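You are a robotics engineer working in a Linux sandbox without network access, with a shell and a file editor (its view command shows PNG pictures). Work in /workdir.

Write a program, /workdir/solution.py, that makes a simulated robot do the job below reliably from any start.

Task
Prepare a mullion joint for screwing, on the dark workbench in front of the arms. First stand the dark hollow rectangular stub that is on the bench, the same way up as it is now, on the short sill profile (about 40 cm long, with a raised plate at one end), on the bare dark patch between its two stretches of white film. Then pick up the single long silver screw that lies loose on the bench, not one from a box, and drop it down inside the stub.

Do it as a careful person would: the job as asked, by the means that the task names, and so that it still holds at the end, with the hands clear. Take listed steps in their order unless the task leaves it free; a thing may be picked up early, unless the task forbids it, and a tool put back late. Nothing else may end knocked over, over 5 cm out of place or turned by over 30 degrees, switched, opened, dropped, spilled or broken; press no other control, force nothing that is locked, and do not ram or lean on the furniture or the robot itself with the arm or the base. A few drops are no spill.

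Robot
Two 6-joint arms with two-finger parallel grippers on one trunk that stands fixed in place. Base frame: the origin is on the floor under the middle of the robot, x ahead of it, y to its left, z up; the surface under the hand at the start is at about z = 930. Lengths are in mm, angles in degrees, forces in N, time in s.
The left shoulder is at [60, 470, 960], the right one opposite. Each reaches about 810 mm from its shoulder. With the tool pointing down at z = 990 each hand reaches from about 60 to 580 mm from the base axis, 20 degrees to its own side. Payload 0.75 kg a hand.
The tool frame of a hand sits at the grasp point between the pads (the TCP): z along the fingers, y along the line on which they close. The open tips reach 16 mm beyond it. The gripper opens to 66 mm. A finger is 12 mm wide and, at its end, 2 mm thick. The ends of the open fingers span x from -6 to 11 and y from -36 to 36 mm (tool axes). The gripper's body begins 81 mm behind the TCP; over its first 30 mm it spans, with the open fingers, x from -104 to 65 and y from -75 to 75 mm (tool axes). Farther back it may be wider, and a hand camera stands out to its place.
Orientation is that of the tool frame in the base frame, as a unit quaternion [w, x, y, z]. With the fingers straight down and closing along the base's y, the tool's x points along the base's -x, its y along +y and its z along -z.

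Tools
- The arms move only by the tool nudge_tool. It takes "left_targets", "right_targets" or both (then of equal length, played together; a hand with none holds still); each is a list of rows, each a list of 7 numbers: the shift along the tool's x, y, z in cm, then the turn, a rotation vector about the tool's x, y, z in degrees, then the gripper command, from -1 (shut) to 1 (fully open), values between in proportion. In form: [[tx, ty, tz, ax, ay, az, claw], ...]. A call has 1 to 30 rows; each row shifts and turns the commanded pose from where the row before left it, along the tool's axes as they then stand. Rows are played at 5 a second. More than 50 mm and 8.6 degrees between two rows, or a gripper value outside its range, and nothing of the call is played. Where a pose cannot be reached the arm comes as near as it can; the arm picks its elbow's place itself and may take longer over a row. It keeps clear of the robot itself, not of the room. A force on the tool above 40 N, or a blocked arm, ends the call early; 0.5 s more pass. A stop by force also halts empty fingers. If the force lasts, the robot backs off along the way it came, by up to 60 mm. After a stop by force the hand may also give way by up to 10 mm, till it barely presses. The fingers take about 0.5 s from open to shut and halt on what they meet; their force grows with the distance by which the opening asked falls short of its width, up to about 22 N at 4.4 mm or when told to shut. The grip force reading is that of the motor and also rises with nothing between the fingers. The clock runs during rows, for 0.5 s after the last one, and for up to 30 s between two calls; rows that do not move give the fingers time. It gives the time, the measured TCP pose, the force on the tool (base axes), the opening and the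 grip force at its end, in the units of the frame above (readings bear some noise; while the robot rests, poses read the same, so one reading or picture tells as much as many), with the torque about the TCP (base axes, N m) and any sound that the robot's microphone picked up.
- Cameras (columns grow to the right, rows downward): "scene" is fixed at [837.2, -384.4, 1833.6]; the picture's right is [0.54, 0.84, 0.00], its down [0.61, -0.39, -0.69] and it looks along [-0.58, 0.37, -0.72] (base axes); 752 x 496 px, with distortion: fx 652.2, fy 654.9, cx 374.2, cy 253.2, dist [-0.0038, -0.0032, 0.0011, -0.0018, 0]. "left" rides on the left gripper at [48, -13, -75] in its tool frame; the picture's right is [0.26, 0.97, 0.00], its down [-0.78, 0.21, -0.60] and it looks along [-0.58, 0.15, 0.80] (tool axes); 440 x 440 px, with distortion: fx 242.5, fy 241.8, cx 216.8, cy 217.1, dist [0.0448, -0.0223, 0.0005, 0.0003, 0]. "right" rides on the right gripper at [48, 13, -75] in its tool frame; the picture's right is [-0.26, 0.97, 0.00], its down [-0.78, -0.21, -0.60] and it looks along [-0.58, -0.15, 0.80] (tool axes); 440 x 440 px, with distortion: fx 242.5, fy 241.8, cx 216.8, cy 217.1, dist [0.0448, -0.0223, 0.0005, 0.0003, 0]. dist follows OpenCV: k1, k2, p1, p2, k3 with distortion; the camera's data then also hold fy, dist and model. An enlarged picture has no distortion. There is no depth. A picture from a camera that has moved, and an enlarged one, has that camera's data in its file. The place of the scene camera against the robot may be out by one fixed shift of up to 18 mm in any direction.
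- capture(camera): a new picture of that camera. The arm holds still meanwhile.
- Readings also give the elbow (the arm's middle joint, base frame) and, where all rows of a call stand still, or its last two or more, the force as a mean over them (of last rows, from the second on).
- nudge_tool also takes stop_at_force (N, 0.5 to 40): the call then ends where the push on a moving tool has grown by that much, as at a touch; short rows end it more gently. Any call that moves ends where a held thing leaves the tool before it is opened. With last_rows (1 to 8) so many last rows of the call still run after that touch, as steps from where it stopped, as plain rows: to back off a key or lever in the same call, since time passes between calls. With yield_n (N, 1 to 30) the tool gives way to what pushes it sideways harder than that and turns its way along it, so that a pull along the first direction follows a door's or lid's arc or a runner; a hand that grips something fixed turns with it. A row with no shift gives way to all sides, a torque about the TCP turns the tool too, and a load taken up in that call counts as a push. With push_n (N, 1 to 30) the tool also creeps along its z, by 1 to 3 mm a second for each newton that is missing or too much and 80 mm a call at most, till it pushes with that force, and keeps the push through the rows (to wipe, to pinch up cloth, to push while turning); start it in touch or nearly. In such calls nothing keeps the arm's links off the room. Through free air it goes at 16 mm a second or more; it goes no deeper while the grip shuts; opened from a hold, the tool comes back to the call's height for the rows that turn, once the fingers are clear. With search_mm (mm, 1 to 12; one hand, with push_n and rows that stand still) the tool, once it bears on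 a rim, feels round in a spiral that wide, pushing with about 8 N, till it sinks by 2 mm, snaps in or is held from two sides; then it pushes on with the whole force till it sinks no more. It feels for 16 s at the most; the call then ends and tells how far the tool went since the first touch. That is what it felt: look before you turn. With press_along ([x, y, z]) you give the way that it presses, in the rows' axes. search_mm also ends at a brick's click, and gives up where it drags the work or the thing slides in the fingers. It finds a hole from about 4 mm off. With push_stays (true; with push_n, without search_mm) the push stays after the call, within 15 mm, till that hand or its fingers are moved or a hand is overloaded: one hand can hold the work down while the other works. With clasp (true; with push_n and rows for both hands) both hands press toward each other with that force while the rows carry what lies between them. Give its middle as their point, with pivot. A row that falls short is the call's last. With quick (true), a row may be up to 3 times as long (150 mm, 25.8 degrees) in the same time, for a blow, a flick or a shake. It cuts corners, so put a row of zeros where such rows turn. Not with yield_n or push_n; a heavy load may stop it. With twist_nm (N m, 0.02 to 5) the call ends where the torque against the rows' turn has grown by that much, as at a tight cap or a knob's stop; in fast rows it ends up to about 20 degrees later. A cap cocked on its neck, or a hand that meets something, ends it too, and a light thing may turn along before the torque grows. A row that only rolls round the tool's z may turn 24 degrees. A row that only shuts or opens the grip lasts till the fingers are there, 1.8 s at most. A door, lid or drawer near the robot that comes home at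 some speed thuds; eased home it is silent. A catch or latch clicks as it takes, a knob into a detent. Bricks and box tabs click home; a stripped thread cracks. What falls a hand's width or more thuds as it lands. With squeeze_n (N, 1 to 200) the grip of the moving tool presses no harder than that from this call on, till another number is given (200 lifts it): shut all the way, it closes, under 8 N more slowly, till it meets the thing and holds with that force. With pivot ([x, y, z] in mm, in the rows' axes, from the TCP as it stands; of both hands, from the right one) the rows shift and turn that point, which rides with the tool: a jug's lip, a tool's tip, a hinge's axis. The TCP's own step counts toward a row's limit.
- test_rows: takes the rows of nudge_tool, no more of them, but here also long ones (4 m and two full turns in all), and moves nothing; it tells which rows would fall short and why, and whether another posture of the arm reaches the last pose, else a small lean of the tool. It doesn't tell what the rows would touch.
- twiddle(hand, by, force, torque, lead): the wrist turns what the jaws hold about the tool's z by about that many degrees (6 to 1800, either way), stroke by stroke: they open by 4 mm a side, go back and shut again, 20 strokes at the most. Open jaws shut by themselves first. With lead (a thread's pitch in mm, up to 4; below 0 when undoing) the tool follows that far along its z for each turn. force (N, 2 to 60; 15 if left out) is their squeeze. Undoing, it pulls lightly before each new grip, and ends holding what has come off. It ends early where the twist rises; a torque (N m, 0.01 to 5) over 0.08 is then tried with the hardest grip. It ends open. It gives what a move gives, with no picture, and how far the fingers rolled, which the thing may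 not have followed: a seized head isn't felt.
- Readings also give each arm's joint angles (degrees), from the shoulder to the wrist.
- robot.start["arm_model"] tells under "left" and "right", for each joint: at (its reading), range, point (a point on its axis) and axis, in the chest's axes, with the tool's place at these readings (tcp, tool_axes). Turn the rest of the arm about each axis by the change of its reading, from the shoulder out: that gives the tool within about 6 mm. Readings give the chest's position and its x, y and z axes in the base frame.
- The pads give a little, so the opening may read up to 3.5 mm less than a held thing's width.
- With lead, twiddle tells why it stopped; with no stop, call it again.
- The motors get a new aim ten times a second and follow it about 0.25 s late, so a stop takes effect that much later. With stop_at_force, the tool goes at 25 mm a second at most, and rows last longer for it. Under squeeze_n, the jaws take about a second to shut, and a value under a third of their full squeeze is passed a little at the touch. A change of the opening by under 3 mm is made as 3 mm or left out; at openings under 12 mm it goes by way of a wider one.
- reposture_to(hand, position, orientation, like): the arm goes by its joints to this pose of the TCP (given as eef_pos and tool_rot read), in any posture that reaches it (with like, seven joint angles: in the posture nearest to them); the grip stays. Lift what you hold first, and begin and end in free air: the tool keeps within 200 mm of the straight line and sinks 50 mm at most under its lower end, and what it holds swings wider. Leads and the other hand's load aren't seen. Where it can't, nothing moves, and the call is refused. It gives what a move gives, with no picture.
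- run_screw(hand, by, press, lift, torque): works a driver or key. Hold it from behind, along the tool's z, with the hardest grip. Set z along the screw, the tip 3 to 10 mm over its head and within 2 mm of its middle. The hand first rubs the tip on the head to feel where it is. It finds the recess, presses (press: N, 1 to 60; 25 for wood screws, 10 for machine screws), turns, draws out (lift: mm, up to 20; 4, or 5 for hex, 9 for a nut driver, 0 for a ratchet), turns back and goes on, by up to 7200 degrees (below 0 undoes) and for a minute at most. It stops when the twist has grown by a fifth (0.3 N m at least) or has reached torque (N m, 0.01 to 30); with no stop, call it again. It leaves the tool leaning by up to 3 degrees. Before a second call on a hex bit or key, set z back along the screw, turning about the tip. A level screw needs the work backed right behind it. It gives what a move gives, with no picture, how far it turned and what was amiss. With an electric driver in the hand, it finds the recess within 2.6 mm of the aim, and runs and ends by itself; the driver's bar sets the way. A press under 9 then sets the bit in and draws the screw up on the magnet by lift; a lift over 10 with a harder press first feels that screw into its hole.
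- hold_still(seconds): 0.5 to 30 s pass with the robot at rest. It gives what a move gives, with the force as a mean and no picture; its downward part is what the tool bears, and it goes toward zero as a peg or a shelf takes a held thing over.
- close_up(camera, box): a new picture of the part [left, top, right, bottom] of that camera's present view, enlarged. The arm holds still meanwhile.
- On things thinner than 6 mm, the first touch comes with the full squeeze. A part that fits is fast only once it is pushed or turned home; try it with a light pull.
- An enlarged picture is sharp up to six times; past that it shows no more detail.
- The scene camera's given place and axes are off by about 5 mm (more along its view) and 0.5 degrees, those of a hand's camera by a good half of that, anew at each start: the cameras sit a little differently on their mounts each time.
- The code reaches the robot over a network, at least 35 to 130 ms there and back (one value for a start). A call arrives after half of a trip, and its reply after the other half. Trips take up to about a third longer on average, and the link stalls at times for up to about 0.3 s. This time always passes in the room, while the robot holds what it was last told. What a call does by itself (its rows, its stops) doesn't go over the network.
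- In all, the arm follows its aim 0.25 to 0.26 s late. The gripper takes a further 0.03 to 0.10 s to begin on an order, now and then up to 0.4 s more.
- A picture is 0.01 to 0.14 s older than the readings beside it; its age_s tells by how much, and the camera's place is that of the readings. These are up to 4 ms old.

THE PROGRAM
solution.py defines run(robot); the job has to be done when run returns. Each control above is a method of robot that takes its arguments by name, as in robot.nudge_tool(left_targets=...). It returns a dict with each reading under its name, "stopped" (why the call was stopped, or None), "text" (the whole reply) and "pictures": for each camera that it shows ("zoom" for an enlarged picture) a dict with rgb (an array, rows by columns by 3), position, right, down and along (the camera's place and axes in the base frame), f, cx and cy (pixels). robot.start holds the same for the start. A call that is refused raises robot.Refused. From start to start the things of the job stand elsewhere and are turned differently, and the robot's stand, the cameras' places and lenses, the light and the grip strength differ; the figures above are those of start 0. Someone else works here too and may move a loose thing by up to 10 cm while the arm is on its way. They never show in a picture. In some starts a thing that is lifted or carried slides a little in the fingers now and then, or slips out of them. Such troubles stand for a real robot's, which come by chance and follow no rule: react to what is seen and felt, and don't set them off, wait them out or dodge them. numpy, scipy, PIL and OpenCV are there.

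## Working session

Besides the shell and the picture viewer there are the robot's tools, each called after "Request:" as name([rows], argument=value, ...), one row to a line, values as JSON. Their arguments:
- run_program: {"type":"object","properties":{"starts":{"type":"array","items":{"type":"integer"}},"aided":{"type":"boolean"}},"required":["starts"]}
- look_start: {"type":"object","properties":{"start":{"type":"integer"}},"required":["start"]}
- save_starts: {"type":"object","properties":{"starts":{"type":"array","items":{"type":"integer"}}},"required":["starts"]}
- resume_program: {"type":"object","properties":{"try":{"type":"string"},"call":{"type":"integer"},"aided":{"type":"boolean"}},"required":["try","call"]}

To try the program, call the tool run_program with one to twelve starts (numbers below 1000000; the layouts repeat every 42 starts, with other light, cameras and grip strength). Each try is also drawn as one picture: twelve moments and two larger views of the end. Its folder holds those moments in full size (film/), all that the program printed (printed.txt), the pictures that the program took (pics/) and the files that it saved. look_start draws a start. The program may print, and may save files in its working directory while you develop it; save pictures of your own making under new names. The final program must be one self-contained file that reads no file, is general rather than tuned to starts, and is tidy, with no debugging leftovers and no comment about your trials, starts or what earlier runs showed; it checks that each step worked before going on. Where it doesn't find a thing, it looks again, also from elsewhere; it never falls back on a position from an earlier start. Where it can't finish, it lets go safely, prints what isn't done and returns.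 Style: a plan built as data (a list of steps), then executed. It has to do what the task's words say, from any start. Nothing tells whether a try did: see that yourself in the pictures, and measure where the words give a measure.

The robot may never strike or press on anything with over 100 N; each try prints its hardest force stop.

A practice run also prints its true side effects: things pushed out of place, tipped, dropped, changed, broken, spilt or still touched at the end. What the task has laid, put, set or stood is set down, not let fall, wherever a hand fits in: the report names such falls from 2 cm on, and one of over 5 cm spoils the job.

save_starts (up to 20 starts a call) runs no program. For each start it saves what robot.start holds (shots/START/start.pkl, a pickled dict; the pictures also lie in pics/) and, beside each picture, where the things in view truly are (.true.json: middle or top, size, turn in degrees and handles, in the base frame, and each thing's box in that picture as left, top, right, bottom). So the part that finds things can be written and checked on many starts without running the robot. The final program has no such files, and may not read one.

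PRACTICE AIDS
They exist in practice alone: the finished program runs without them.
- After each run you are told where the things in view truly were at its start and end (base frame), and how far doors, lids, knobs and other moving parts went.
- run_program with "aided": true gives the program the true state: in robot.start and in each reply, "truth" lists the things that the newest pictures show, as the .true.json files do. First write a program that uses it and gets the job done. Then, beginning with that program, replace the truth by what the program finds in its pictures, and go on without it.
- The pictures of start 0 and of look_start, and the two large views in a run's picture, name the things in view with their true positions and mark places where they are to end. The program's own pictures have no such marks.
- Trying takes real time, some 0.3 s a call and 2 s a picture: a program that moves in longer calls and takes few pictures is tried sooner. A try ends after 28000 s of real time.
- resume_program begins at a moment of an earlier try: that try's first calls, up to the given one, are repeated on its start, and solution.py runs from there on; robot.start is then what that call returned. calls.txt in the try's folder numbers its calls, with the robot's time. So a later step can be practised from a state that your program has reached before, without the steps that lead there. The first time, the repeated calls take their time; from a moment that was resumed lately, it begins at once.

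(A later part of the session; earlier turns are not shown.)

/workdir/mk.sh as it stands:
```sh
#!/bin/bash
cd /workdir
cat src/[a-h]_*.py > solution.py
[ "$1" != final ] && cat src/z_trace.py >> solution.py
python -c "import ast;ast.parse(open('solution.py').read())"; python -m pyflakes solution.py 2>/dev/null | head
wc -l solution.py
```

```bash
cd /workdir; cat src/f_world.py src/g_plan.py
```

```text
# ---------------------------------------------------------------- keeping track of the things


class Workplace:
    """The arms, the cameras, and where the things were last seen."""

    def __init__(self, robot):
        self.robot, self.belief = robot, Belief()
        self.arms = {side: Arm(robot, side, self.belief) for side in ("left", "right")}
        self.finger_pictures = {side: [] for side in self.arms}
        self.known, self.screw = set(), None

    def floor_at(self, point):
        """The height of the bench, or of the sill where that lies under the point."""
        if "sill" in self.known:
            on_top = apply(inverse(self.where("sill")), [(point[0], point[1], SILL_TOP - 1)])
            if box_distance(on_top, *SILL_BOX)[0] < 0:
                return SILL_TOP
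        return BENCH

    def where(self, name, parts=None):
        if name == "screw":
            return self.screw
        x, y, yaw = (parts or self.belief.parts())[name]
        return flat_pose(x, y, SILL_TOP if name == "sill" else self.floor_at((x, y)) + STUB_HEIGHT, yaw)

    def expect(self, name, where):
        """Notes roughly where a thing was set down."""
        self.known.add(name)
        if name == "screw":
            self.screw = where
        else:
            self.belief.forget(name, (*where[:2, 3], yaw_of(where)))

    def clearance(self, tools, points):
        """For each tool pose, how near points that ride with the tool come to the sill and the stub."""
        least = apply(tools, HAND_BODY)[..., 2].min(axis=-1) - BENCH
        if "sill" in self.known:
            local = apply(inverse(self.where("sill")) @ tools, points)
            apart = np.minimum(box_distance(local, *SILL_BOX), box_distance(local, *PLATE_BOX))
            least = np.minimum(least, apart.min(axis=-1))
        if "stub" in self.known:
            local = apply(inverse(self.where("stub")) @ tools, points)
            apart = np.maximum(box_distance(local, *STUB_BOX), -box_distance(local, *BORE_BOX))
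            least = np.minimum(least, apart.min(axis=-1))
        return least

    def camera(self, view, parts=None):
        """Where a view was truly taken from."""
        parts = parts or self.belief.parts()
        if view.camera == "scene":
            return view.told @ motion(parts["scene"])
        arm = self.arms[view.camera]
        return arm.tool(view.told @ inverse(arm.mount), parts) @ pose(parts[arm.side][6:]) @ arm.mount

    def unhidden(self, view, *things):
        """The view from its best known pose, without the hands and the named things."""
        view.pose = self.camera(view)
        shapes = []
        for arm in self.arms.values():
            if view.camera == arm.side:
                shapes += [apply(arm.tool(), finger_points(arm.opening, side, 1)) for side in (1, -1)]
            else:
                shapes.append(apply(arm.tool(), np.vstack([arm.points(), (0, 0, -230)])))
        for thing, frame, box in (("sill", "sill", SILL_BOX), ("plate", "sill", PLATE_BOX), ("stub", "stub", STUB_BOX)):
            if thing in things and frame in self.known:
                shapes.append(apply(self.where(frame), box_points(*box)))
        return view.without(shapes)

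    def calibrate_mount(self, view):
        """Finds a hand camera's shift from the open fingers in the mean of its pictures."""
        arm, pictures = self.arms[view.camera], self.finger_pictures[view.camera]
        if arm.opening < WIDE_OPEN - 1:
            return
        pictures.append(40 * np.log(np.maximum(view.gray, 0) + 10))
        view = copy(view)
        view.pose, view.gray = arm.mount, np.mean(pictures, axis=0)
        shift = 4 * FINGER_EDGES.fit(view, lambda numbers: pose(-4 * numbers), np.zeros(3), 24)
        if agreement(FINGER_EDGES.sighting(view, pose(-shift), 6)) > 0.85:
            self.belief.learn(lambda parts: parts[arm.side][6:] - shift - (0, 0, 1.1), 0.5 ** 2 * np.eye(3))

    def best_sighting(self, view, outline, guesses):
        """The best sighting near any of the guesses that are in view, or None."""
        sightings = []
        for guess in guesses:
            if view.sees(apply(guess, outline.points)).mean() > 0.15:
                doubt = self.belief.doubt(
                    lambda parts: gap(guess, view.pose @ inverse(self.camera(view, parts)) @ guess))
                sightings.append(outline.sight(view, guess, doubt + np.diag([10, 10, 1.5, 0.5, 0.5, 4]) ** 2))
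        return max(sightings, key=support, default=None)

    def record(self, view, name, sighting, may_have_moved):
        def misfit(parts):
            return gap(sighting.relative, inverse(self.camera(view, parts)) @ self.where(name, parts))

        if name in self.known and self.belief.learn(misfit, sighting.noise):
            return True
        if not may_have_moved:
            return False
        seen = view.pose @ sighting.relative
        self.known.discard(name)
        self.belief.forget(name, (*seen[:2, 3], yaw_of(seen)))
        if self.belief.learn(misfit, sighting.noise):
            self.known.add(name)
        return name in self.known

    def spot_sill(self, view, area=None):
        """Looks for the sill where it is expected, or in an area; tells whether it was seen."""
        view = self.unhidden(view, "plate", "stub")
        guesses = sill_guesses(view, area, SILL_TOP) if area else [self.where("sill")]
        sighting = self.best_sighting(view, FILM, guesses)
        return bool(sighting and (shows_patch(sighting) if area else shows_film(sighting))
                    and self.record(view, "sill", sighting, shows_patch(sighting)))

    def spot_stub(self, view, area=None):
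        """Looks for the stub where it is expected, or in an area; tells whether it was seen."""
        view = self.unhidden(view)
        guesses = [guess for floor in (BENCH, SILL_TOP) for guess in stub_guesses(view, area, floor + STUB_HEIGHT)
                   if self.floor_at(guess[:2, 3]) == floor] if area else [self.where("stub")]
        sighting = self.best_sighting(
            view, RIM, [guess @ flat_pose(0, 0, 0, flip) for guess in guesses for flip in (0, 180)])
        return bool(sighting and shows_rim(sighting) and self.record(view, "stub", sighting, True))

    def study(self, view):
        """Learns from a whole picture; returns the things that it shows where they were expected."""
        if view.camera in self.arms:
            self.calibrate_mount(view)
        return {name for name, spot in (("stub", self.spot_stub), ("sill", self.spot_sill))
                if name in self.known and spot(view)}

    def capture(self, camera):
        return View(camera, self.robot.capture(camera=camera)["pictures"][camera])

    def close_up(self, view, point, radius):
        """An enlarged picture of what lies round a point in that view, or None if it is not in it."""
        view.pose = self.camera(view)
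        pixels = view.project(box_points(point - (radius, radius, 0), point + (radius, radius, 1)))
        size = view.gray.shape[::-1]
        low, high = np.clip(pixels.min(axis=0), 0, size), np.clip(pixels.max(axis=0), 0, size)
        if min(high - low) < 30:
            return None
        reply = self.robot.close_up(camera=view.camera, box=[int(edge) for edge in (*low, *high)])
        return View(view.camera, reply["pictures"]["zoom"])

    def screws_near(self, view, point, radius):
        """(score, pose) of what looks like the screw on the bench in a close-up round a point."""
        view = self.close_up(view, np.array([point[0], point[1], BENCH]), radius)
        if view is None:
            return []
        view = self.unhidden(view, "sill", "plate", "stub")
        return [(score, where) for score, where in screws_in(view, area_round(point, radius + 40), BENCH + SCREW_LEVEL)
                if score > 0.4]


# ---------------------------------------------------------------- choosing grasps and routes

# A set of tool poses in a thing's frame, each with the opening to come in with and a cost.
Holds = namedtuple("Holds", "poses openings costs")
# One carry: the hand's pose in the thing's frame, and where the thing is set down in the sill's
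# frame; the screw's last carry has no such end.
Leg = namedtuple("Leg", "cost arm hold opening end")


def holds(entries):
    return Holds(*map(np.array, zip(*entries)))


def fingertips_at(point, yaw, lean):
    """The tool pose that has the lowest corner of the fingertips at a point."""
    return pose(point, facing(yaw, lean)) @ pose((-FINGER[0, 2], 0, -FINGER[0, 0]))


HOLDS = {
    "stub": holds(
        (flat_pose(0, 0, 0, flip) @ pose((-offset, 0, -depth), facing(0, lean)), WIDE_OPEN,
         (lean / 30) ** 2 + (offset / 14) ** 2 + (22 - depth) / 5)
        for flip, lean, offset, depth in product((0, 180), range(0, 56, 5), (0, 10, 20, 30), (22, 12))),
    "screw": holds(
        (flat_pose(0, side, 0, flip + skew) @ fingertips_at((-4, 0, -SCREW_LEVEL), 0, lean), opening,
         (lean / 25) ** 2 + (skew / 12) ** 2 + 8 / (opening / 2 - abs(side)))
        for flip, skew, lean, (opening, side) in product(
            (0, 180), (0, -12, 12, -24, 24), range(0, 51, 10), ((28, 0), (18, 0), (18, 3), (18, -3), (12, 0)))),
}

# Where the fingers may let the screw go, in the stub's frame.
DROPS = holds(
    (flat_pose(0, 0, 0, flip) @ fingertips_at((along, 0, -depth), skew, lean), 13,
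     (lean / 45) ** 2 + (skew / 12) ** 2 + (28 - depth) / 8 + (along / 20) ** 2)
    for flip, skew, lean, depth, along in product(
        (0, 180), (0, -10, 10, -20, 20), range(0, 61, 10), (28, 18, 8), (-15, -4, 8)))

# Where the stub may stand, in the sill's frame: across it, and squarely if that can be reached.
SEATS = holds((flat_pose(-5, 0, STUB_HEIGHT, across + skew), 0, (skew / 9) ** 2)
              for across, skew in product((90, -90), range(-25, 26, 5)))
SEAT_TOLERANCE = 8.0
DETOUR_COST = 10.0


def strain(arm, tools):
    return np.maximum(arm.strain(tools), arm.strain(backed_off(tools)))


def effort(place, arm, frame, options, load=Arm.NO_LOAD):
    """For each of the options in that frame, its cost with reach and room; infinite if it has none."""
    tools = frame @ options.poses
    costs = options.costs + strain(arm, tools)
    for opening in set(options.openings):
        chosen = np.isfinite(costs) & (options.openings == opening)
        if chosen.any():
            points = np.vstack([hand_points(opening), load])
            room = np.min([place.clearance(backed_off(tools[chosen], share), points) for share in (0, 0.25)], axis=0)
            costs[chosen] += np.where(room > 1, 16 / np.maximum(room, 1), np.inf)
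    return costs


def finish(place, name, arm):
    """For each hold: the cost of ending the thing's carry with it, and the thing's pose there."""
    count = len(HOLDS[name].costs)
    if name == "screw":
        return np.full(count, effort(place, arm, place.where("stub"), DROPS).min()), [None] * count
    seats = place.where("sill") @ SEATS.poses
    costs = SEATS.costs[:, None] + strain(arm, seats[:, None] @ HOLDS[name].poses)
    return costs.min(axis=0), SEATS.poses[costs.argmin(axis=0)]


def free_spots(place, name):
    """Poses for a thing on the bench, along the robot's side of the sill and clear of the other."""
    sill, other = place.where("sill"), "screw" if name == "stub" else "stub"
    side = np.sign(inverse(sill)[1, 3])
    height = BENCH - SILL_TOP + (STUB_HEIGHT if name == "stub" else SCREW_LEVEL)
    spots = sill @ np.array([flat_pose(x, side * y, height, yaw)
                             for x, y, yaw in product(range(-300, 301, 50), (160, 205), range(0, 360, 30))])
    if other in place.known:
        spots = spots[length(spots[:, :2, 3] - place.where(other)[:2, 3], axis=1) > 125]
    return spots


def next_leg(place, name):
    """The easiest carry to a thing's goal, or to a spot on the bench from which that is easier."""
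    options, start = HOLDS[name], place.where(name)
    arms = list(place.arms.values())
    picks = np.array([effort(place, arm, start, options) for arm in arms])
    finishes, ends = zip(*(finish(place, name, arm) for arm in arms))
    costs = picks + finishes
    who, hold = np.unravel_index(np.argmin(costs), costs.shape)
    leg = Leg(costs[who, hold], arms[who], options.poses[hold], options.openings[hold], ends[who][hold])
    if leg.cost > 2 * DETOUR_COST:
        spots = free_spots(place, name)
        there = np.array([strain(arm, spots[:, None] @ options.poses) for arm in arms])
        onward = (there + options.costs + np.array(finishes)[:, None]).min(axis=(0, 2))
        onward += DETOUR_COST + length(spots[:, :2, 3] - start[:2, 3], axis=1) / 100
        costs = picks[:, None] + there + onward[:, None]
        who, spot, hold = np.unravel_index(np.argmin(costs), costs.shape)
        if costs[who, spot, hold] < leg.cost:
            leg = Leg(costs[who, spot, hold], arms[who], options.poses[hold], options.openings[hold],
                      inverse(place.where("sill")) @ spots[spot])
    if not np.isfinite(leg.cost):
        raise Setback(f"no hand can take the {name} to its goal from where it is")
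    return leg


def viewpoint(arm, point):
    """The cost and the tool pose of a high view with the point in the clear part of the picture."""
    heading = arm.linkage.heading(point)
    costs, tools = map(np.array, zip(*(
        (lean / 20 + distance / 40, pose(point, facing(heading, lean)) @ pose((0, 0, -distance)))
        for lean, distance in product(range(0, 61, 5), range(110, 321, 30)))))
    costs += arm.strain(tools) + np.where(tools[:, 2, 3] > SILL_TOP + 105, 0, np.inf)
    return costs.min(), tools[costs.argmin()]
```

```bash
cd /workdir; cat src/h_job.py src/z_trace.py
```

```text
# ---------------------------------------------------------------- the job

# Millimetres to a row of a fifth of a second.
BRISK, CAREFUL, SLOW = 30, 16, 7
ROOM = 18.0
# The readings of the opening that show a thing to be in the fingers.
GRIPS = {"stub": (STUB_WIDTH - 6, STUB_WIDTH + 4), "screw": (0.8, 10.5)}
BOXES = {"stub": STUB_BOX, "screw": SCREW_BOX}
LOOKOUTS = [(x, y, BENCH) for x in (550, 380) for y in (150, -100, 380, -330)]


class Job:
    def __init__(self, robot):
        self.place = Workplace(robot)
        self.arms = self.place.arms.values()
        self.first_views = [View(*entry) for entry in robot.start["pictures"].items()]
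        self.surveyed, self.not_the_screw = set(), []
        self.carried = None
        self.screw_dropped = False

    # ------------------------------------------------------------ getting about

    def travel(self, arm, goal, within=np.inf):
        """Up, across and down to a pose, as low as leaves room over the sill and the stub."""
        for other in self.arms:
            if other is not arm:
                self.park(other)
        self.go_over(arm, goal, within)

    def go_over(self, arm, goal, within=np.inf):
        start, pace = arm.tool(), CAREFUL if len(arm.load) else BRISK
        for level in max(start[2, 3], goal[2, 3]) + np.arange(0, 150, 8):
            first, second = raised(start, level - start[2, 3]), raised(goal, level - goal[2, 3])
            across = np.array(arm.path(first, second, pace))
            if (self.place.clearance(across, arm.points()).min() > ROOM
                    and arm.linkage.joints(across)[:, 4].min() > 14):
                break
        arm.move([*arm.path(start, first, CAREFUL), *across, *arm.path(across[-1], goal, CAREFUL)], within)

    def parking_pose(self, arm):
        return pose(arm.linkage.shoulder + (240, 0, 210), DOWN)

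    def is_parked(self, arm):
        return length(gap(arm.tool(), self.parking_pose(arm))[:3]) < 70

    def park(self, arm):
        if not self.is_parked(arm):
            self.go_over(arm, self.parking_pose(arm))

    def clear_hands(self):
        for arm in self.arms:
            self.park(arm)

    def hands_are_clear(self):
        return all(map(self.is_parked, self.arms))

    # ------------------------------------------------------------ looking

    def look(self, arm):
        view = self.place.capture(arm.side)
        return view, self.place.study(view)

    def look_at(self, point, arms):
        """The view of a point from the arm that has the best one, or None if none gets there."""
        cost, tool, arm = min(((*viewpoint(arm, point), arm) for arm in arms), key=lambda entry: entry[0])
        if not np.isfinite(cost):
            return None
        self.travel(arm, tool)
        return self.look(arm)[0]

    def survey(self, arm):
        """Lets an arm learn its errors from some views of the stub and the sill."""
        if arm.side not in self.surveyed:
            self.surveyed.add(arm.side)
            for point in (self.place.where("stub")[:3, 3],
                          *apply(self.place.where("sill"), [(-250, 0, 0), (0, 0, 0)])):
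                self.look_at(point, [arm])

    def views_of_bench(self):
        """Views with the areas to search in them, from the cheapest on."""
        yield self.place.capture("scene"), WORK_AREA
        if not self.hands_are_clear():
            self.clear_hands()
            yield self.place.capture("scene"), WORK_AREA
        for point in LOOKOUTS:
            view = self.look_at(point, self.arms)
            if view:
                yield view, area_round(point, 330)

    def find_sill_and_stub(self):
        place = self.place
        for view, area in self.views_of_bench():
            for name, spot in (("stub", place.spot_stub), ("sill", place.spot_sill)):
                if name not in place.known:
                    spot(view, area)
            while self.first_views:
                place.study(self.first_views.pop())
            if self.sill_and_stub_are_found():
                return

    def sill_and_stub_are_found(self):
        return {"sill", "stub"} <= self.place.known

    def bench_points(self):
        """Points along the robot's side of the sill."""
        sill = self.place.where("sill")
        return apply(sill, [(x, 160 * np.sign(inverse(sill)[1, 3]), BENCH - SILL_TOP) for x in (-240, 0, 240)])

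    def spot_screw(self, view, points, radius):
        found = [entry for point in points for entry in self.place.screws_near(view, point, radius)
                 if view.camera != "scene"
                 or all(length(entry[1][:3, 3] - point) > 25 for point in self.not_the_screw)]
        if found:
            self.place.screw = max(found, key=lambda entry: entry[0])[1]
            self.place.known.add("screw")
        return bool(found)

    def find_screw(self):
        self.clear_hands()
        if self.spot_screw(self.place.capture("scene"), self.bench_points(), 140):
            return
        for point in self.bench_points():
            view = self.look_at(point, self.arms)
            if view and self.spot_screw(view, [point], 140):
                return

    def screw_is_found(self):
        return self.screw_dropped or "screw" in self.place.known

    def confirm(self, arm, name):
        """Measures a thing anew from where the hand is."""
        view, seen = self.look(arm)
        point = self.place.where(name)[:3, 3]
        if name == "stub":
            if name in seen or self.place.spot_stub(view, area_round(point, 170)):
                return
        elif self.spot_screw(view, [point], 45) or self.spot_screw(view, [point], 120):
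            return
        else:
            self.not_the_screw.append(point)
        self.place.known.discard(name)
        raise Setback(f"the {name} is not to be seen where it was")

    # ------------------------------------------------------------ handling

    def check_grip(self, arm, name):
        low, high = GRIPS[name]
        if not low < arm.opening < high:
            raise Setback(f"the {name} is not in the fingers")

    def approach(self, name):
        """Brings a hand before the thing, sees it there, and returns the carry to make."""
        leg = next_leg(self.place, name)
        for _ in range(4):
            self.survey(leg.arm)
            self.travel(leg.arm, backed_off(self.place.where(name) @ leg.hold))
            self.confirm(leg.arm, name)
            leg = next_leg(self.place, name)
            rest = gap(leg.arm.tool(), backed_off(self.place.where(name) @ leg.hold))
            if length(rest[:3]) < 35 and length(rest[3:]) < 20:
                return leg
        raise Setback(f"the {name} does not stay where it is seen")

    def pick_up(self, name):
        """Takes the thing and lifts it a little; returns the carry with the hold as it came out."""
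        leg = self.approach(name)
        arm, start = leg.arm, self.place.where(name)
        tool = start @ leg.hold
        arm.set_grip(leg.opening)
        arm.move_to(backed_off(tool, 0.75), CAREFUL, within=1.5)
        self.place.known.discard(name)
        if name == "stub":
            arm.move_to(tool, SLOW, within=2)
        else:
            arm.move_to(raised(tool, 14), SLOW, within=1.5)
            if arm.touch_down(tool) > 9:
                raise Setback("the fingers stopped above the bench")
        arm.set_grip(0)
        self.check_grip(arm, name)
        hold = inverse(start) @ arm.tool()
        hold = pose(hold[:3, 3] * (1, 0, 1), facing(180 * round(angles_of(hold)[0] / 180), angles_of(hold)[1]))
        arm.load = apply(inverse(hold), box_points(*BOXES[name], 14))
        self.carried = name, leg._replace(hold=hold, end=inverse(self.place.where("sill")) @ start)
        arm.move_to(raised(arm.tool(), 22), SLOW)
        self.check_grip(arm, name)
        return leg._replace(hold=hold)

    def let_go(self, arm, opening):
        """Opens the fingers and takes the hand away the way it came in."""
        arm.set_grip(opening)
        arm.load, self.carried = Arm.NO_LOAD, None
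        arm.move_to(backed_off(arm.tool()), SLOW)
        arm.set_grip(WIDE_OPEN)

    def set_down(self, name, leg):
        arm, end = leg.arm, self.place.where("sill") @ leg.end
        tool = end @ leg.hold
        self.travel(arm, raised(tool, 25), within=3)
        arm.move_to(raised(tool, 12), SLOW, within=1.5)
        self.check_grip(arm, name)
        arm.touch_down(tool)
        self.let_go(arm, leg.opening)
        self.place.expect(name, end)
        self.confirm(arm, name)

    def move_stub(self):
        self.set_down("stub", self.pick_up("stub"))

    def stub_is_seated(self):
        """Whether the stub was last seen amid the sill with all its corners over the bare patch."""
        if not self.sill_and_stub_are_found():
            return False
        stub = inverse(self.place.where("sill")) @ self.place.where("stub")
        corners = apply(stub, box_points(*STUB_BOX))
        return np.abs(corners[:, 0]).max() < PATCH[0] and abs(stub[1, 3]) < SEAT_TOLERANCE

    def drop_pose(self, arm):
        costs = effort(self.place, arm, self.place.where("stub"), DROPS, arm.load)
        if not np.isfinite(costs.min()):
            raise Setback("the hand cannot bring the screw into the stub")
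        return self.place.where("stub") @ DROPS.poses[costs.argmin()]

    def drop_screw(self, arm):
        self.travel(arm, backed_off(self.drop_pose(arm)))
        self.confirm(arm, "stub")
        if not self.stub_is_seated():
            raise Setback("the stub is no longer on the patch")
        tool = self.drop_pose(arm)
        self.travel(arm, backed_off(tool, 0.7), within=2)
        arm.move_to(tool, SLOW, within=2.5)
        self.check_grip(arm, "screw")
        self.let_go(arm, DROPS.openings[0])
        self.screw_dropped = True
        self.confirm(arm, "stub")

    def move_screw(self):
        leg = self.pick_up("screw")
        if leg.end is None:
            self.drop_screw(leg.arm)
        else:
            self.set_down("screw", leg)

    def screw_is_dropped(self):
        return self.screw_dropped

    def recover(self):
        """Puts back what a hand still holds, and opens and lifts the hands."""
        if self.carried:
            name, leg = self.carried
            with suppress(Setback):
                self.check_grip(leg.arm, name)
                self.set_down(name, leg)
        for arm in self.arms:
            if not self.is_parked(arm):
                with suppress(Setback):
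                    self.let_go(arm, min(max(arm.opening + 12, arm.grip), WIDE_OPEN))


Step = namedtuple("Step", "goal act is_done tries")

PLAN = [
    Step("find the sill and the stub", Job.find_sill_and_stub, Job.sill_and_stub_are_found, 6),
    Step("find the screw", Job.find_screw, Job.screw_is_found, 6),
    Step("stand the stub on the bare patch", Job.move_stub, Job.stub_is_seated, 8),
    Step("drop the screw into the stub", Job.move_screw, Job.screw_is_dropped, 10),
    Step("take the hands clear", Job.clear_hands, Job.hands_are_clear, 3),
]


def run(robot):
    """Works at the first step that is not done, till all are or one has used up its tries."""
    job, tries = Job(robot), Counter()
    while True:
        left = [step for step in PLAN if not step.is_done(job)]
        if not left or tries[left[0].goal] == left[0].tries:
            break
        step = left[0]
        tries[step.goal] += 1
        try:
            step.act(job)
        except (Setback, robot.Refused) as trouble:
            print(f"Trying to {step.goal}: {trouble}")
            job.recover()
    if left:
        with suppress(Setback, robot.Refused):
            job.clear_hands()
    for step in PLAN:
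        print("Done:" if step.is_done(job) else "NOT DONE:", step.goal)


# ======== development tracing
import pickle, time, traceback
np.set_printoptions(suppress=True,precision=1,linewidth=200)
LOG=[]; IMS=[]; TR=open('trace.txt','w'); STATE={'t':0,'truth':None,'n':0}
def tr(*a): print('%3d %5.1f'%(STATE['n'],STATE['t']),*a,file=TR,flush=True)
class Rec:
    def __init__(s,r): s._r=r; s.start=r.start; s.Refused=r.Refused; LOG.append(('start',{},r.start))
    def __getattr__(s,k):
        f=getattr(s._r,k)
        def g(**kw):
            r=f(**kw); LOG.append((k,kw,r)); STATE['t']=r.get('time_s',STATE['t']); STATE['n']+=1
            if r.get('truth') and k in('capture',): 
                for x in r['truth']:
                    if x['name'] in('grey mullion stub','long screw'): tr('      truth',x['name'][-5:],x['centre'],x['yaw'],'tilt',x['tilt'])
            if r.get('stopped'): tr('STOPPED',r['stopped'])
            return r
        return g
def P(T): return '[%.1f %.1f %.1f | %.1f %.1f %.1f]'%(*T[:3,3],*angles_of(T))
def F(T): return '[%.1f %.1f %.1f y%.1f]'%(*T[:3,3],yaw_of(T))
def draw(view,outline=None,s=None,extra=None,text=''):
    im=np.repeat(np.clip(255*(np.maximum(view.gray,0)/255)**0.7,0,255)[...,None],3,2).astype(np.uint8); im[view.clear<0.5]=im[view.clear<0.5]*np.array([1,.6,.6])
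    im=np.ascontiguousarray(im)
    if extra is not None:
        for p in view.project(extra): cv2.circle(im,(int(np.clip(p[0],-999,2999)),int(np.clip(p[1],-999,2999))),1,(0,120,255),-1)
    if s is not None:
        for p,a,b in zip(outline.pixels(view,view.pose@s.relative),s.seen,s.agrees):
            if a: cv2.circle(im,(int(round(p[0])),int(round(p[1]))),1,(0,255,0) if b else (255,0,0),-1)
        text+=' seen %.2f agr %.2f n %d'%(s.seen.mean(),agreement(s),s.agrees.sum())
    cv2.putText(im,'%d %s'%(STATE['n'],text),(5,430),0,.6,(255,255,0),2)
    return im
def hook(cls,name,after=None,before=None):
    f=getattr(cls,name) if cls else globals()[name]
    def g(*a,**k):
        if before: before(*a,**k)
        r=f(*a,**k)
        if after: after(r,*a,**k)
        return r
    if cls: setattr(cls,name,g)
    else: globals()[name]=g
def _bs(r,self,view,outline,guesses):
    if r is not None:
        IMS.append(draw(view,outline,r)); tr('    sight',view.camera,'rim' if outline is RIM else 'film','seen %.2f agr %.2f n %d'%(r.seen.mean(),agreement(r),r.agrees.sum()))
hook(Workplace,'best_sighting',_bs)
def _rb(self,view,name,s,m): STATE['pre']=gap(s.relative,inverse(self.camera(view))@self.where(name)) if name in self.known else None
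def _rec(r,self,view,name,s,m): tr('    record',name,r,'pre',STATE['pre'],'post',gap(s.relative,inverse(self.camera(view))@self.where(name)),F(self.where(name)),self.belief.parts()[view.camera])
hook(Workplace,'record',_rec,_rb)
def _scr(r,view,area,z):
    tr('    screws',view.camera,[('%.2f'%a,F(w)) for a,w in r]); IMS.append(draw(view,extra=np.vstack([np.zeros((0,3))]+[apply(w,[(x,0,0) for x in range(-27,28,9)]) for a,w in r]),text=' '.join('%.2f'%a for a,w in r)))
hook(None,'screws_in',_scr)
hook(None,'next_leg',lambda r,p,n: tr('  leg',n,r.arm.side,'cost %.1f'%r.cost,P(r.hold),r.opening,None if r.end is None else F(r.end)))
def _fo(r,self,poses,turn_back=True):
    T=self.tool(); tr('    moved',self.side[0],len(poses),P(T),'err',T[:3,3]-poses[-1][:3,3],'op',self.opening,'F',np.round(LOG[-1][2][self.side+'_ft_force']))
hook(Arm,'follow',_fo)
hook(Arm,'set_grip',lambda r,self,o: tr('    grip',o,'->',self.opening,P(self.tool())))
hook(Arm,'touch_down',lambda r,self,g: tr('  touched at %.1f'%r))
for _n in('survey','find_sill_and_stub','find_screw','pick_up','set_down','drop_screw','recover','let_go','confirm'):
    hook(Job,_n,before=lambda *a,_n=_n,**k: tr(_n.upper(),*[x for x in a if isinstance(x,str)]))
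hook(Job,'stub_is_seated',lambda r,self: self.sill_and_stub_are_found() and self.place.where('stub')[2,3]>1000 and tr('  seated',r,F(inverse(self.place.where('sill'))@self.place.where('stub'))))
_run=run
def run(robot):
    t0=time.process_time()
    try: _run(Rec(robot))
    except Exception: tr(traceback.format_exc()); raise
    finally:
        tr('cpu',time.process_time()-t0); pickle.dump(LOG,open('log.pkl','wb'))
        ims=[cv2.resize(i,(330,330),interpolation=cv2.INTER_AREA) for i in IMS]
        for k in range(0,len(ims),24):
            part=ims[k:k+24]; part+=[0*ims[0]]*(-len(part)%6)
            cv2.imwrite('sights%d.png'%(k//24),np.vstack([np.hstack(part[i:i+6]) for i in range(0,len(part),6)])[...,::-1])
```

```bash
cd /workdir; ./mk.sh; cat > s.sh <<'EOF'
#!/bin/bash
# short summary of a run's trace
for d in "$@"; do echo "== $d"; cat $d/printed.txt | grep -v '^Done' ; grep -E 'leg|STOPPED|touched|seated|RECOVER|cpu|Trace|Error|grip 0' $d/trace.txt | awk '{k=$0; sub(/^ *[0-9]+ +[0-9.]+/,"",k); if(k!=p) print; p=k}' | cut -c1-150; done
EOF
chmod +x s.sh; ls runs
```

```text
1280 solution.py
004_start0
005_start0
006_start4
007_start14
007_start27
007_start29
007_start35
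007_start6
008_start29
009_start29
010_start1
010_start2
010_start3
010_start4
011_start0
```

Request:
run_program(starts=[2,11,23,25,29,35], aided=true)

```text
start 2: the program ran to its end; ended at 155 s after 105 calls; force stops 0; side effects: none; picture: runs/012_start2/film.png
truly, at the start (base frame, mm): grey mullion stub middle [306.0, 92.0, 955.0], turned -41.0 degrees; sill profile top top [550.0, 40.0, 975.0], turned 180.0 degrees; long screw middle [394.0, -137.0, 934.0], turned 20.0 degrees; grey mullion stub bore top [303.0, 94.0, 930.0], turned -41.0 degrees; front sill screw middle [550.0, -150.0, 964.0], turned 180.0 degrees; sill end channel middle [548.0, 153.0, 959.0], slid to 9.0 (shut 0.0, open 20.0); short sill profile middle [550.0, -50.0, 952.0], turned 180.0 degrees; grey air screwdriver spindle middle [585.0, -269.0, 951.0], turned to 0.0 degrees (shut 0.0, open 360.0)
truly, at the end (base frame, mm): grey mullion stub middle [551.0, 56.0, 1000.0], turned -6.0 degrees; sill profile top top [550.0, 40.0, 975.0], turned 180.0 degrees; long screw middle [558.0, 55.0, 979.0], turned -177.0 degrees; grey mullion stub bore top [547.0, 56.0, 975.0], turned -6.0 degrees; scrap tin middle [560.0, -530.0, 960.0], turned 180.0 degrees; grey air screwdriver direction switch middle [560.0, -390.0, 953.0], slid to 0.0 (shut 0.0, open 12.0); hand screwdriver middle [645.0, 449.0, 945.0], turned -12.0 degrees; grey air screwdriver middle [673.0, -359.0, 947.0], turned 90.0 degrees; black-topped battery middle [574.0, -674.0, 953.0], turned -95.0 degrees; grey air screwdriver trigger middle [624.0, -357.0, 950.0], slid to -0.0 (shut 0.0, open 6.0); second connector near cheek middle [630.0, 318.0, 947.0], slid to 3.2 (shut 0.0, open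 3.0); second connector screw middle [630.0, 300.0, 959.0], turned to 1800.0 degrees (shut 0.0, open 1800.0); mullion connector middle [630.0, 300.0, 945.0], turned 180.0 degrees; second connector far cheek middle [630.0, 281.0, 947.0], slid to 3.2 (shut 0.0, open 3.0)
truly, parts that move: sill end channel slides from 0 (shut) to 20 (open) mm: 9 at the start, 9 to 9 on the way, 9 at the end; grey air screwdriver spindle turns from 0 (shut) to 360 (open) degrees: 0 at the start, 0 to 0 on the way, 0 at the end; second connector near cheek slides from 0 (shut) to 3 (open) mm: 3.2 at the start, 3.2 to 3.2 on the way, 3.2 at the end; second connector screw turns from 0 (shut) to 1800 (open) degrees: 1800 at the start, 1800 to 1800 on the way, 1800 at the end; second connector far cheek slides from 0 (shut) to 3 (open) mm: 3.2 at the start, 3.2 to 3.2 on the way, 3.2 at the end; grey air screwdriver trigger slides from 0 (shut) to 6 (open) mm: -0 at the start, -0 to -0 on the way, -0 at the end; grey air screwdriver direction switch slides from 0 (shut) to 12 (open) mm: 0 at the start, 0 to 0 on the way, 0 at the end; spray bottle trigger turns from 0 (shut) to 20 (open) degrees: -0 at the start, -0 to -0 on the way, -0 at the end
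Done: find the sill and the stub
Done: find the screw
Done: stand the stub on the bare patch
Done: drop the screw into the stub
Done: take the hands clear

start 11: the program ran to its end; ended at 337 s after 202 calls; force stops 8, the hardest at 40 N; side effects: none; picture: runs/012_start11/film.png
truly, at the start (base frame, mm): grey mullion stub middle [384.0, 69.0, 955.0], turned -171.0 degrees; sill profile top top [600.0, -10.0, 975.0], turned 180.0 degrees; long screw middle [503.0, -210.0, 934.0], turned 84.0 degrees; grey mullion stub bore top [388.0, 70.0, 930.0], turned -171.0 degrees; sill end channel middle [598.0, 103.0, 959.0], slid to 9.0 (shut 0.0, open 20.0); front sill screw middle [600.0, -200.0, 964.0], turned 180.0 degrees; short sill profile middle [600.0, -100.0, 952.0], turned 180.0 degrees; rear sill screw middle [600.0, -260.0, 964.0], turned 180.0 degrees
truly, at the end (base frame, mm): grey mullion stub middle [389.0, 78.0, 955.0], turned -169.0 degrees; sill profile top top [600.0, -10.0, 975.0], turned 180.0 degrees; long screw middle [503.0, -210.0, 934.0], turned 84.0 degrees; grey mullion stub bore top [393.0, 78.0, 930.0], turned -169.0 degrees; grey air screwdriver direction switch middle [610.0, -440.0, 953.0], slid to 0.0 (shut 0.0, open 12.0); scrap tin middle [610.0, -580.0, 960.0], turned 180.0 degrees; rear sill screw middle [600.0, -260.0, 964.0], turned 180.0 degrees; grey air screwdriver middle [723.0, -409.0, 947.0], turned 90.0 degrees; grey air screwdriver spindle middle [635.0, -319.0, 951.0], turned to 0.0 degrees (shut 0.0, open 360.0); hand screwdriver middle [695.0, 399.0, 945.0], turned -12.0 degrees; grey air screwdriver trigger middle [674.0, -407.0, 950.0], slid to -0.0 (shut 0.0, open 6.0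); front sill screw middle [600.0, -200.0, 964.0], turned 180.0 degrees
truly, parts that move: sill end channel slides from 0 (shut) to 20 (open) mm: 9 at the start, 9 to 9 on the way, 9 at the end; grey air screwdriver direction switch slides from 0 (shut) to 12 (open) mm: 0 at the start, 0 to 0 on the way, 0 at the end; grey air screwdriver spindle turns from 0 (shut) to 360 (open) degrees: 0 at the start, 0 to 0 on the way, 0 at the end; grey air screwdriver trigger slides from 0 (shut) to 6 (open) mm: -0 at the start, -0 to -0 on the way, -0 at the end; second connector screw turns from 0 (shut) to 1800 (open) degrees: 1800 at the start, 1800 to 1800 on the way, 1800 at the end; second connector far cheek slides from 0 (shut) to 3 (open) mm: 3.2 at the start, 3.2 to 3.2 on the way, 3.2 at the end; second connector near cheek slides from 0 (shut) to 3 (open) mm: 3.2 at the start, 3.2 to 3.2 on the way, 3.2 at the end; spray bottle trigger turns from 0 (shut) to 20 (open) degrees: -0 at the start, -0 to -0 on the way, -0 at the end
Trying to stand the stub on the bare patch: stopped in row 2 (right hand): the force on the tool passed its limit at 40 N (the readings are from after the stop); the commanded pose is now the measured one
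Trying to stand the stub on the bare patch: stopped in row 2 (right hand): the force on the tool passed its limit at 40 N (the readings are from after the stop); the commanded pose is now the measured one
Trying to stand the stub on the bare patch: stopped in row 2 (right hand): the force on the tool passed its limit at 40 N (the readings are from after the stop); the commanded pose is now the measured one
Trying to stand the stub on the bare patch: stopped in row 2 (right hand): the force on the tool passed its limit at 40 N (the readings are from after the stop); the commanded pose is now the measured one
Trying to stand the stub on the bare patch: stopped in row 2 (right hand): the force on the tool passed its limit at 40 N (the readings are from after the stop); the commanded pose is now the measured one
Trying to stand the stub on the bare patch: stopped in row 2 (right hand): the force on the tool passed its limit at 40 N (the readings are from after the stop); the commanded pose is now the measured one
Trying to stand the stub on the bare patch: stopped in row 2 (right hand): the force on the tool passed its limit at 40 N (the readings are from after the stop); the commanded pose is now the measured one
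Trying to stand the stub on the bare patch: stopped in row 2 (right hand): the force on the tool passed its limit at 40 N (the readings are from after the stop); the commanded pose is now the measured one
Done: find the sill and the stub
Done: find the screw
NOT DONE: stand the stub on the bare patch
NOT DONE: drop the screw into the stub
Done: take the hands clear

start 23: the program ran to its end; ended at 87 s after 55 calls; force stops 0; side effects: none; picture: runs/012_start23/film.png
truly, at the start (base frame, mm): grey mullion stub middle [438.0, 307.0, 955.0], turned 97.0 degrees; sill profile top top [550.0, 240.0, 975.0], turned 180.0 degrees; long screw middle [446.0, 67.0, 934.0], turned 32.0 degrees; sill end channel middle [548.0, 354.0, 959.0], slid to 9.0 (shut 0.0, open 20.0); black-topped battery middle [575.0, -473.0, 953.0], turned -95.0 degrees; scrap tin middle [560.0, -330.0, 960.0], turned -180.0 degrees; short sill profile middle [550.0, 150.0, 952.0], turned 180.0 degrees; front sill screw middle [550.0, 50.0, 964.0], turned 180.0 degrees; battery charger plug middle [690.0, -637.0, 1060.0], turned -180.0 degrees; grey air screwdriver direction switch middle [560.0, -190.0, 953.0], slid to 0.0 (shut 0.0, open 12.0); second connector far cheek middle [630.0, 481.0, 947.0], slid to 3.2 (shut 0.0, open 3.0); second connector screw middle [630.0, 500.0, 959.0], turned to 1800.0 degrees (shut 0.0, open 1800.0)
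truly, at the end (base frame, mm): grey mullion stub middle [552.0, 255.0, 1000.0], turned 0.0 degrees; sill profile top top [550.0, 240.0, 975.0], turned 180.0 degrees; long screw middle [549.0, 254.0, 979.0], turned 0.0 degrees; grey mullion stub bore top [548.0, 255.0, 975.0], turned 0.0 degrees; black-topped battery middle [575.0, -473.0, 953.0], turned -95.0 degrees; sill end channel middle [548.0, 354.0, 959.0], slid to 9.0 (shut 0.0, open 20.0); scrap tin middle [560.0, -330.0, 960.0], turned -180.0 degrees; second connector screw middle [630.0, 500.0, 959.0], turned to 1800.0 degrees (shut 0.0, open 1800.0); second connector far cheek middle [630.0, 481.0, 947.0], slid to 3.2 (shut 0.0, open 3.0); second connector near cheek middle [630.0, 519.0, 947.0], slid to 3.2 (shut 0.0, open 3.0); mullion connector middle [630.0, 500.0, 945.0], turned 180.0 degrees; hand screwdriver middle [645.0, 649.0, 945.0], turned -12.0 degrees; battery charger plug middle [690.0, -637.0, 1060.0], turned -180.0 degrees; grey air screwdriver direction switch middle [560.0, -190.0, 953.0], slid to 0.0 (shut 0.0, open 12.0)
truly, parts that move: sill end channel slides from 0 (shut) to 20 (open) mm: 9 at the start, 9 to 9 on the way, 9 at the end; grey air screwdriver direction switch slides from 0 (shut) to 12 (open) mm: 0 at the start, 0 to 0 on the way, 0 at the end; second connector far cheek slides from 0 (shut) to 3 (open) mm: 3.2 at the start, 3.2 to 3.2 on the way, 3.2 at the end; second connector screw turns from 0 (shut) to 1800 (open) degrees: 1800 at the start, 1800 to 1800 on the way, 1800 at the end; second connector near cheek slides from 0 (shut) to 3 (open) mm: 3.2 at the start, 3.2 to 3.2 on the way, 3.2 at the end; grey air screwdriver spindle turns from 0 (shut) to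 360 (open) degrees: 0 at the start, 0 to 0 on the way, 0 at the end; grey air screwdriver trigger slides from 0 (shut) to 6 (open) mm: -0 at the start, -0 to -0 on the way, -0 at the end; spray bottle trigger turns from 0 (shut) to 20 (open) degrees: -0 at the start, -0 to -0 on the way, -0 at the end
Done: find the sill and the stub
Done: find the screw
Done: stand the stub on the bare patch
Done: drop the screw into the stub
Done: take the hands clear

start 25: the program ran to its end; ended at 85 s after 59 calls; force stops 0; side effects: none; picture: runs/012_start25/film.png
truly, at the start (base frame, mm): grey mullion stub middle [320.0, 158.0, 955.0], turned 170.0 degrees; sill profile top top [550.0, 140.0, 975.0], turned 180.0 degrees; long screw middle [456.0, -68.0, 934.0], turned 94.0 degrees; grey mullion stub bore top [324.0, 157.0, 930.0], turned 170.0 degrees; scrap tin middle [560.0, -430.0, 960.0], turned -180.0 degrees; sill end channel middle [548.0, 254.0, 959.0], slid to 9.0 (shut 0.0, open 20.0); aluminium scrap middle [560.0, -449.0, 939.0], turned -90.0 degrees; aluminium scrap middle [560.0, -430.0, 939.0], turned -90.0 degrees; aluminium scrap middle [560.0, -411.0, 939.0], turned -90.0 degrees; black-topped battery middle [575.0, -573.0, 953.0], turned -95.0 degrees; short sill profile middle [550.0, 50.0, 952.0], turned 180.0 degrees; grey air screwdriver direction switch middle [560.0, -290.0, 953.0], slid to 0.0 (shut 0.0, open 12.0); front sill screw middle [550.0, -50.0, 964.0], turned 180.0 degrees; grey air screwdriver middle [673.0, -259.0, 947.0], turned 90.0 degrees; grey air screwdriver trigger middle [624.0, -256.0, 950.0], slid to -0.0 (shut 0.0, open 6.0); second connector far cheek middle [630.0, 381.0, 947.0],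 slid to 3.2 (shut 0.0, open 3.0)
truly, at the end (base frame, mm): grey mullion stub middle [549.0, 157.0, 1000.0], turned 180.0 degrees; sill profile top top [550.0, 140.0, 975.0], turned 180.0 degrees; long screw middle [553.0, 157.0, 979.0], turned 179.0 degrees; grey mullion stub bore top [553.0, 157.0, 975.0], turned 180.0 degrees; scrap tin middle [560.0, -430.0, 960.0], turned -180.0 degrees; aluminium scrap middle [560.0, -449.0, 939.0], turned -90.0 degrees; aluminium scrap middle [560.0, -430.0, 939.0], turned -90.0 degrees; aluminium scrap middle [560.0, -411.0, 939.0], turned -90.0 degrees; black-topped battery middle [575.0, -573.0, 953.0], turned -95.0 degrees; grey air screwdriver direction switch middle [560.0, -290.0, 953.0], slid to 0.0 (shut 0.0, open 12.0); hand screwdriver middle [645.0, 549.0, 945.0], turned -12.0 degrees; sill end channel middle [548.0, 254.0, 959.0], slid to 9.0 (shut 0.0, open 20.0); second connector screw middle [630.0, 400.0, 959.0], turned to 1800.0 degrees (shut 0.0, open 1800.0); mullion connector middle [630.0, 400.0, 945.0], turned 180.0 degrees; second connector far cheek middle [630.0, 381.0, 947.0], slid to 3.2 (shut 0.0, open 3.0); grey air screwdriver middle [673.0, -259.0, 947.0], turned 90.0 degrees
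truly, parts that move: sill end channel slides from 0 (shut) to 20 (open) mm: 9 at the start, 9 to 9 on the way, 9 at the end; grey air screwdriver direction switch slides from 0 (shut) to 12 (open) mm: 0 at the start, 0 to 0 on the way, 0 at the end; grey air screwdriver trigger slides from 0 (shut) to 6 (open) mm: -0 at the start, -0 to -0 on the way, -0 at the end; second connector far cheek slides from 0 (shut) to 3 (open) mm: 3.2 at the start, 3.2 to 3.2 on the way, 3.2 at the end; second connector screw turns from 0 (shut) to 1800 (open) degrees: 1800 at the start, 1800 to 1800 on the way, 1800 at the end; second connector near cheek slides from 0 (shut) to 3 (open) mm: 3.2 at the start, 3.2 to 3.2 on the way, 3.2 at the end; grey air screwdriver spindle turns from 0 (shut) to 360 (open) degrees: 0 at the start, 0 to 0 on the way, 0 at the end
Done: find the sill and the stub
Done: find the screw
Done: stand the stub on the bare patch
Done: drop the screw into the stub
Done: take the hands clear

start 29: the program ran to its end; ended at 160 s after 116 calls; force stops 3, the hardest at 40 N; side effects: none; picture: runs/012_start29/film.png
truly, at the start (base frame, mm): grey mullion stub middle [434.0, -45.0, 955.0], turned 1.0 degrees; sill profile top top [650.0, -60.0, 975.0], turned 180.0 degrees; long screw middle [536.0, -239.0, 934.0], turned 84.0 degrees; front sill screw middle [650.0, -250.0, 964.0], turned 180.0 degrees; short sill profile middle [650.0, -150.0, 952.0], turned 180.0 degrees; rear sill screw middle [650.0, -310.0, 964.0], turned 180.0 degrees
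truly, at the end (base frame, mm): grey mullion stub middle [650.0, -45.0, 1000.0], turned 10.0 degrees; sill profile top top [650.0, -60.0, 975.0], turned 180.0 degrees; long screw middle [650.0, -45.0, 979.0], turned 10.0 degrees; grey mullion stub bore top [646.0, -46.0, 975.0], turned 10.0 degrees; grey air screwdriver direction switch middle [660.0, -490.0, 953.0], slid to 0.0 (shut 0.0, open 12.0); rear sill screw middle [650.0, -310.0, 964.0], turned -180.0 degrees
truly, parts that move: grey air screwdriver direction switch slides from 0 (shut) to 12 (open) mm: 0 at the start, 0 to 0 on the way, 0 at the end; sill end channel slides from 0 (shut) to 20 (open) mm: 9 at the start, 9 to 9 on the way, 9 at the end; second connector far cheek slides from 0 (shut) to 3 (open) mm: 3.2 at the start, 3.2 to 3.2 on the way, 3.2 at the end; grey air screwdriver spindle turns from 0 (shut) to 360 (open) degrees: 0 at the start, 0 to 0 on the way, 0 at the end; second connector screw turns from 0 (shut) to 1800 (open) degrees: 1800 at the start, 1800 to 1800 on the way, 1800 at the end; grey air screwdriver trigger slides from 0 (shut) to 6 (open) mm: -0 at the start, -0 to -0 on the way, -0 at the end; spray bottle trigger turns from 0 (shut) to 20 (open) degrees: -0 at the start, -0 to -0 on the way, -0 at the end; second connector near cheek slides from 0 (shut) to 3 (open) mm: 3.2 at the start, 3.2 to 3.2 on the way, 3.2 at the end
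Trying to stand the stub on the bare patch: stopped in row 7 (right hand): the held thing left the tool; the commanded pose is now the measured one
Trying to stand the stub on the bare patch: stopped in row 2 (right hand): the force on the tool passed its limit at 40 N (the readings are from after the stop); the commanded pose is now the measured one
Trying to drop the screw into the stub: stopped in row 1 (right hand): the force on the tool passed its limit at 40 N (the readings are from after the stop); the commanded pose is now the measured one
Done: find the sill and the stub
Done: find the screw
Done: stand the stub on the bare patch
Done: drop the screw into the stub
Done: take the hands clear

start 35: the program ran to its end; ended at 330 s after 218 calls; force stops 2, the hardest at 40 N; side effects: none; picture: runs/012_start35/film.png
truly, at the start (base frame, mm): grey mullion stub middle [439.0, 11.0, 955.0], turned 40.0 degrees; sill profile top top [650.0, 40.0, 975.0], turned 180.0 degrees; long screw middle [519.0, -131.0, 934.0], turned -81.0 degrees; grey mullion stub bore top [436.0, 8.0, 930.0], turned 40.0 degrees; front sill screw middle [650.0, -150.0, 964.0], turned 180.0 degrees; sill end channel middle [648.0, 154.0, 959.0], slid to 9.0 (shut 0.0, open 20.0); short sill profile middle [650.0, -50.0, 952.0], turned 180.0 degrees; rear sill screw middle [650.0, -210.0, 964.0], turned 180.0 degrees
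truly, at the end (base frame, mm): grey mullion stub middle [651.0, 54.0, 1000.0], turned 169.0 degrees; sill profile top top [650.0, 40.0, 975.0], turned 180.0 degrees; long screw middle [519.0, -131.0, 934.0], turned -81.0 degrees; grey mullion stub bore top [654.0, 53.0, 975.0], turned 169.0 degrees; scrap tin middle [660.0, -530.0, 960.0], turned -180.0 degrees; grey air screwdriver direction switch middle [660.0, -390.0, 953.0], slid to 0.0 (shut 0.0, open 12.0); aluminium scrap middle [660.0, -549.0, 939.0], turned -90.0 degrees
truly, parts that move: sill end channel slides from 0 (shut) to 20 (open) mm: 9 at the start, 9 to 9 on the way, 9 at the end; grey air screwdriver direction switch slides from 0 (shut) to 12 (open) mm: 0 at the start, 0 to 0 on the way, 0 at the end; second connector far cheek slides from 0 (shut) to 3 (open) mm: 3.2 at the start, 3.2 to 3.2 on the way, 3.2 at the end; second connector screw turns from 0 (shut) to 1800 (open) degrees: 1800 at the start, 1800 to 1800 on the way, 1800 at the end; second connector near cheek slides from 0 (shut) to 3 (open) mm: 3.2 at the start, 3.2 to 3.2 on the way, 3.2 at the end; grey air screwdriver spindle turns from 0 (shut) to 360 (open) degrees: 0 at the start, 0 to 0 on the way, 0 at the end; grey air screwdriver trigger slides from 0 (shut) to 6 (open) mm: -0 at the start, -0 to -0 on the way, -0 at the end; spray bottle trigger turns from 0 (shut) to 20 (open) degrees: -0 at the start, -0 to -0 on the way, -0 at the end
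Trying to drop the screw into the stub: the screw is not in the fingers
Trying to drop the screw into the stub: stopped in row 1 (left hand): the force on the tool passed its limit at 40 N (the readings are from after the stop); the commanded pose is now the measured one
Trying to drop the screw into the stub: stopped in row 1 (left hand): the force on the tool passed its limit at 40 N (the readings are from after the stop); the commanded pose is now the measured one
Trying to drop the screw into the stub: the screw is not in the fingers
Trying to drop the screw into the stub: the screw is not in the fingers
Trying to drop the screw into the stub: the screw is not in the fingers
Done: find the sill and the stub
NOT DONE: find the screw
Done: stand the stub on the bare patch
NOT DONE: drop the screw into the stub
Done: take the hands clear
```

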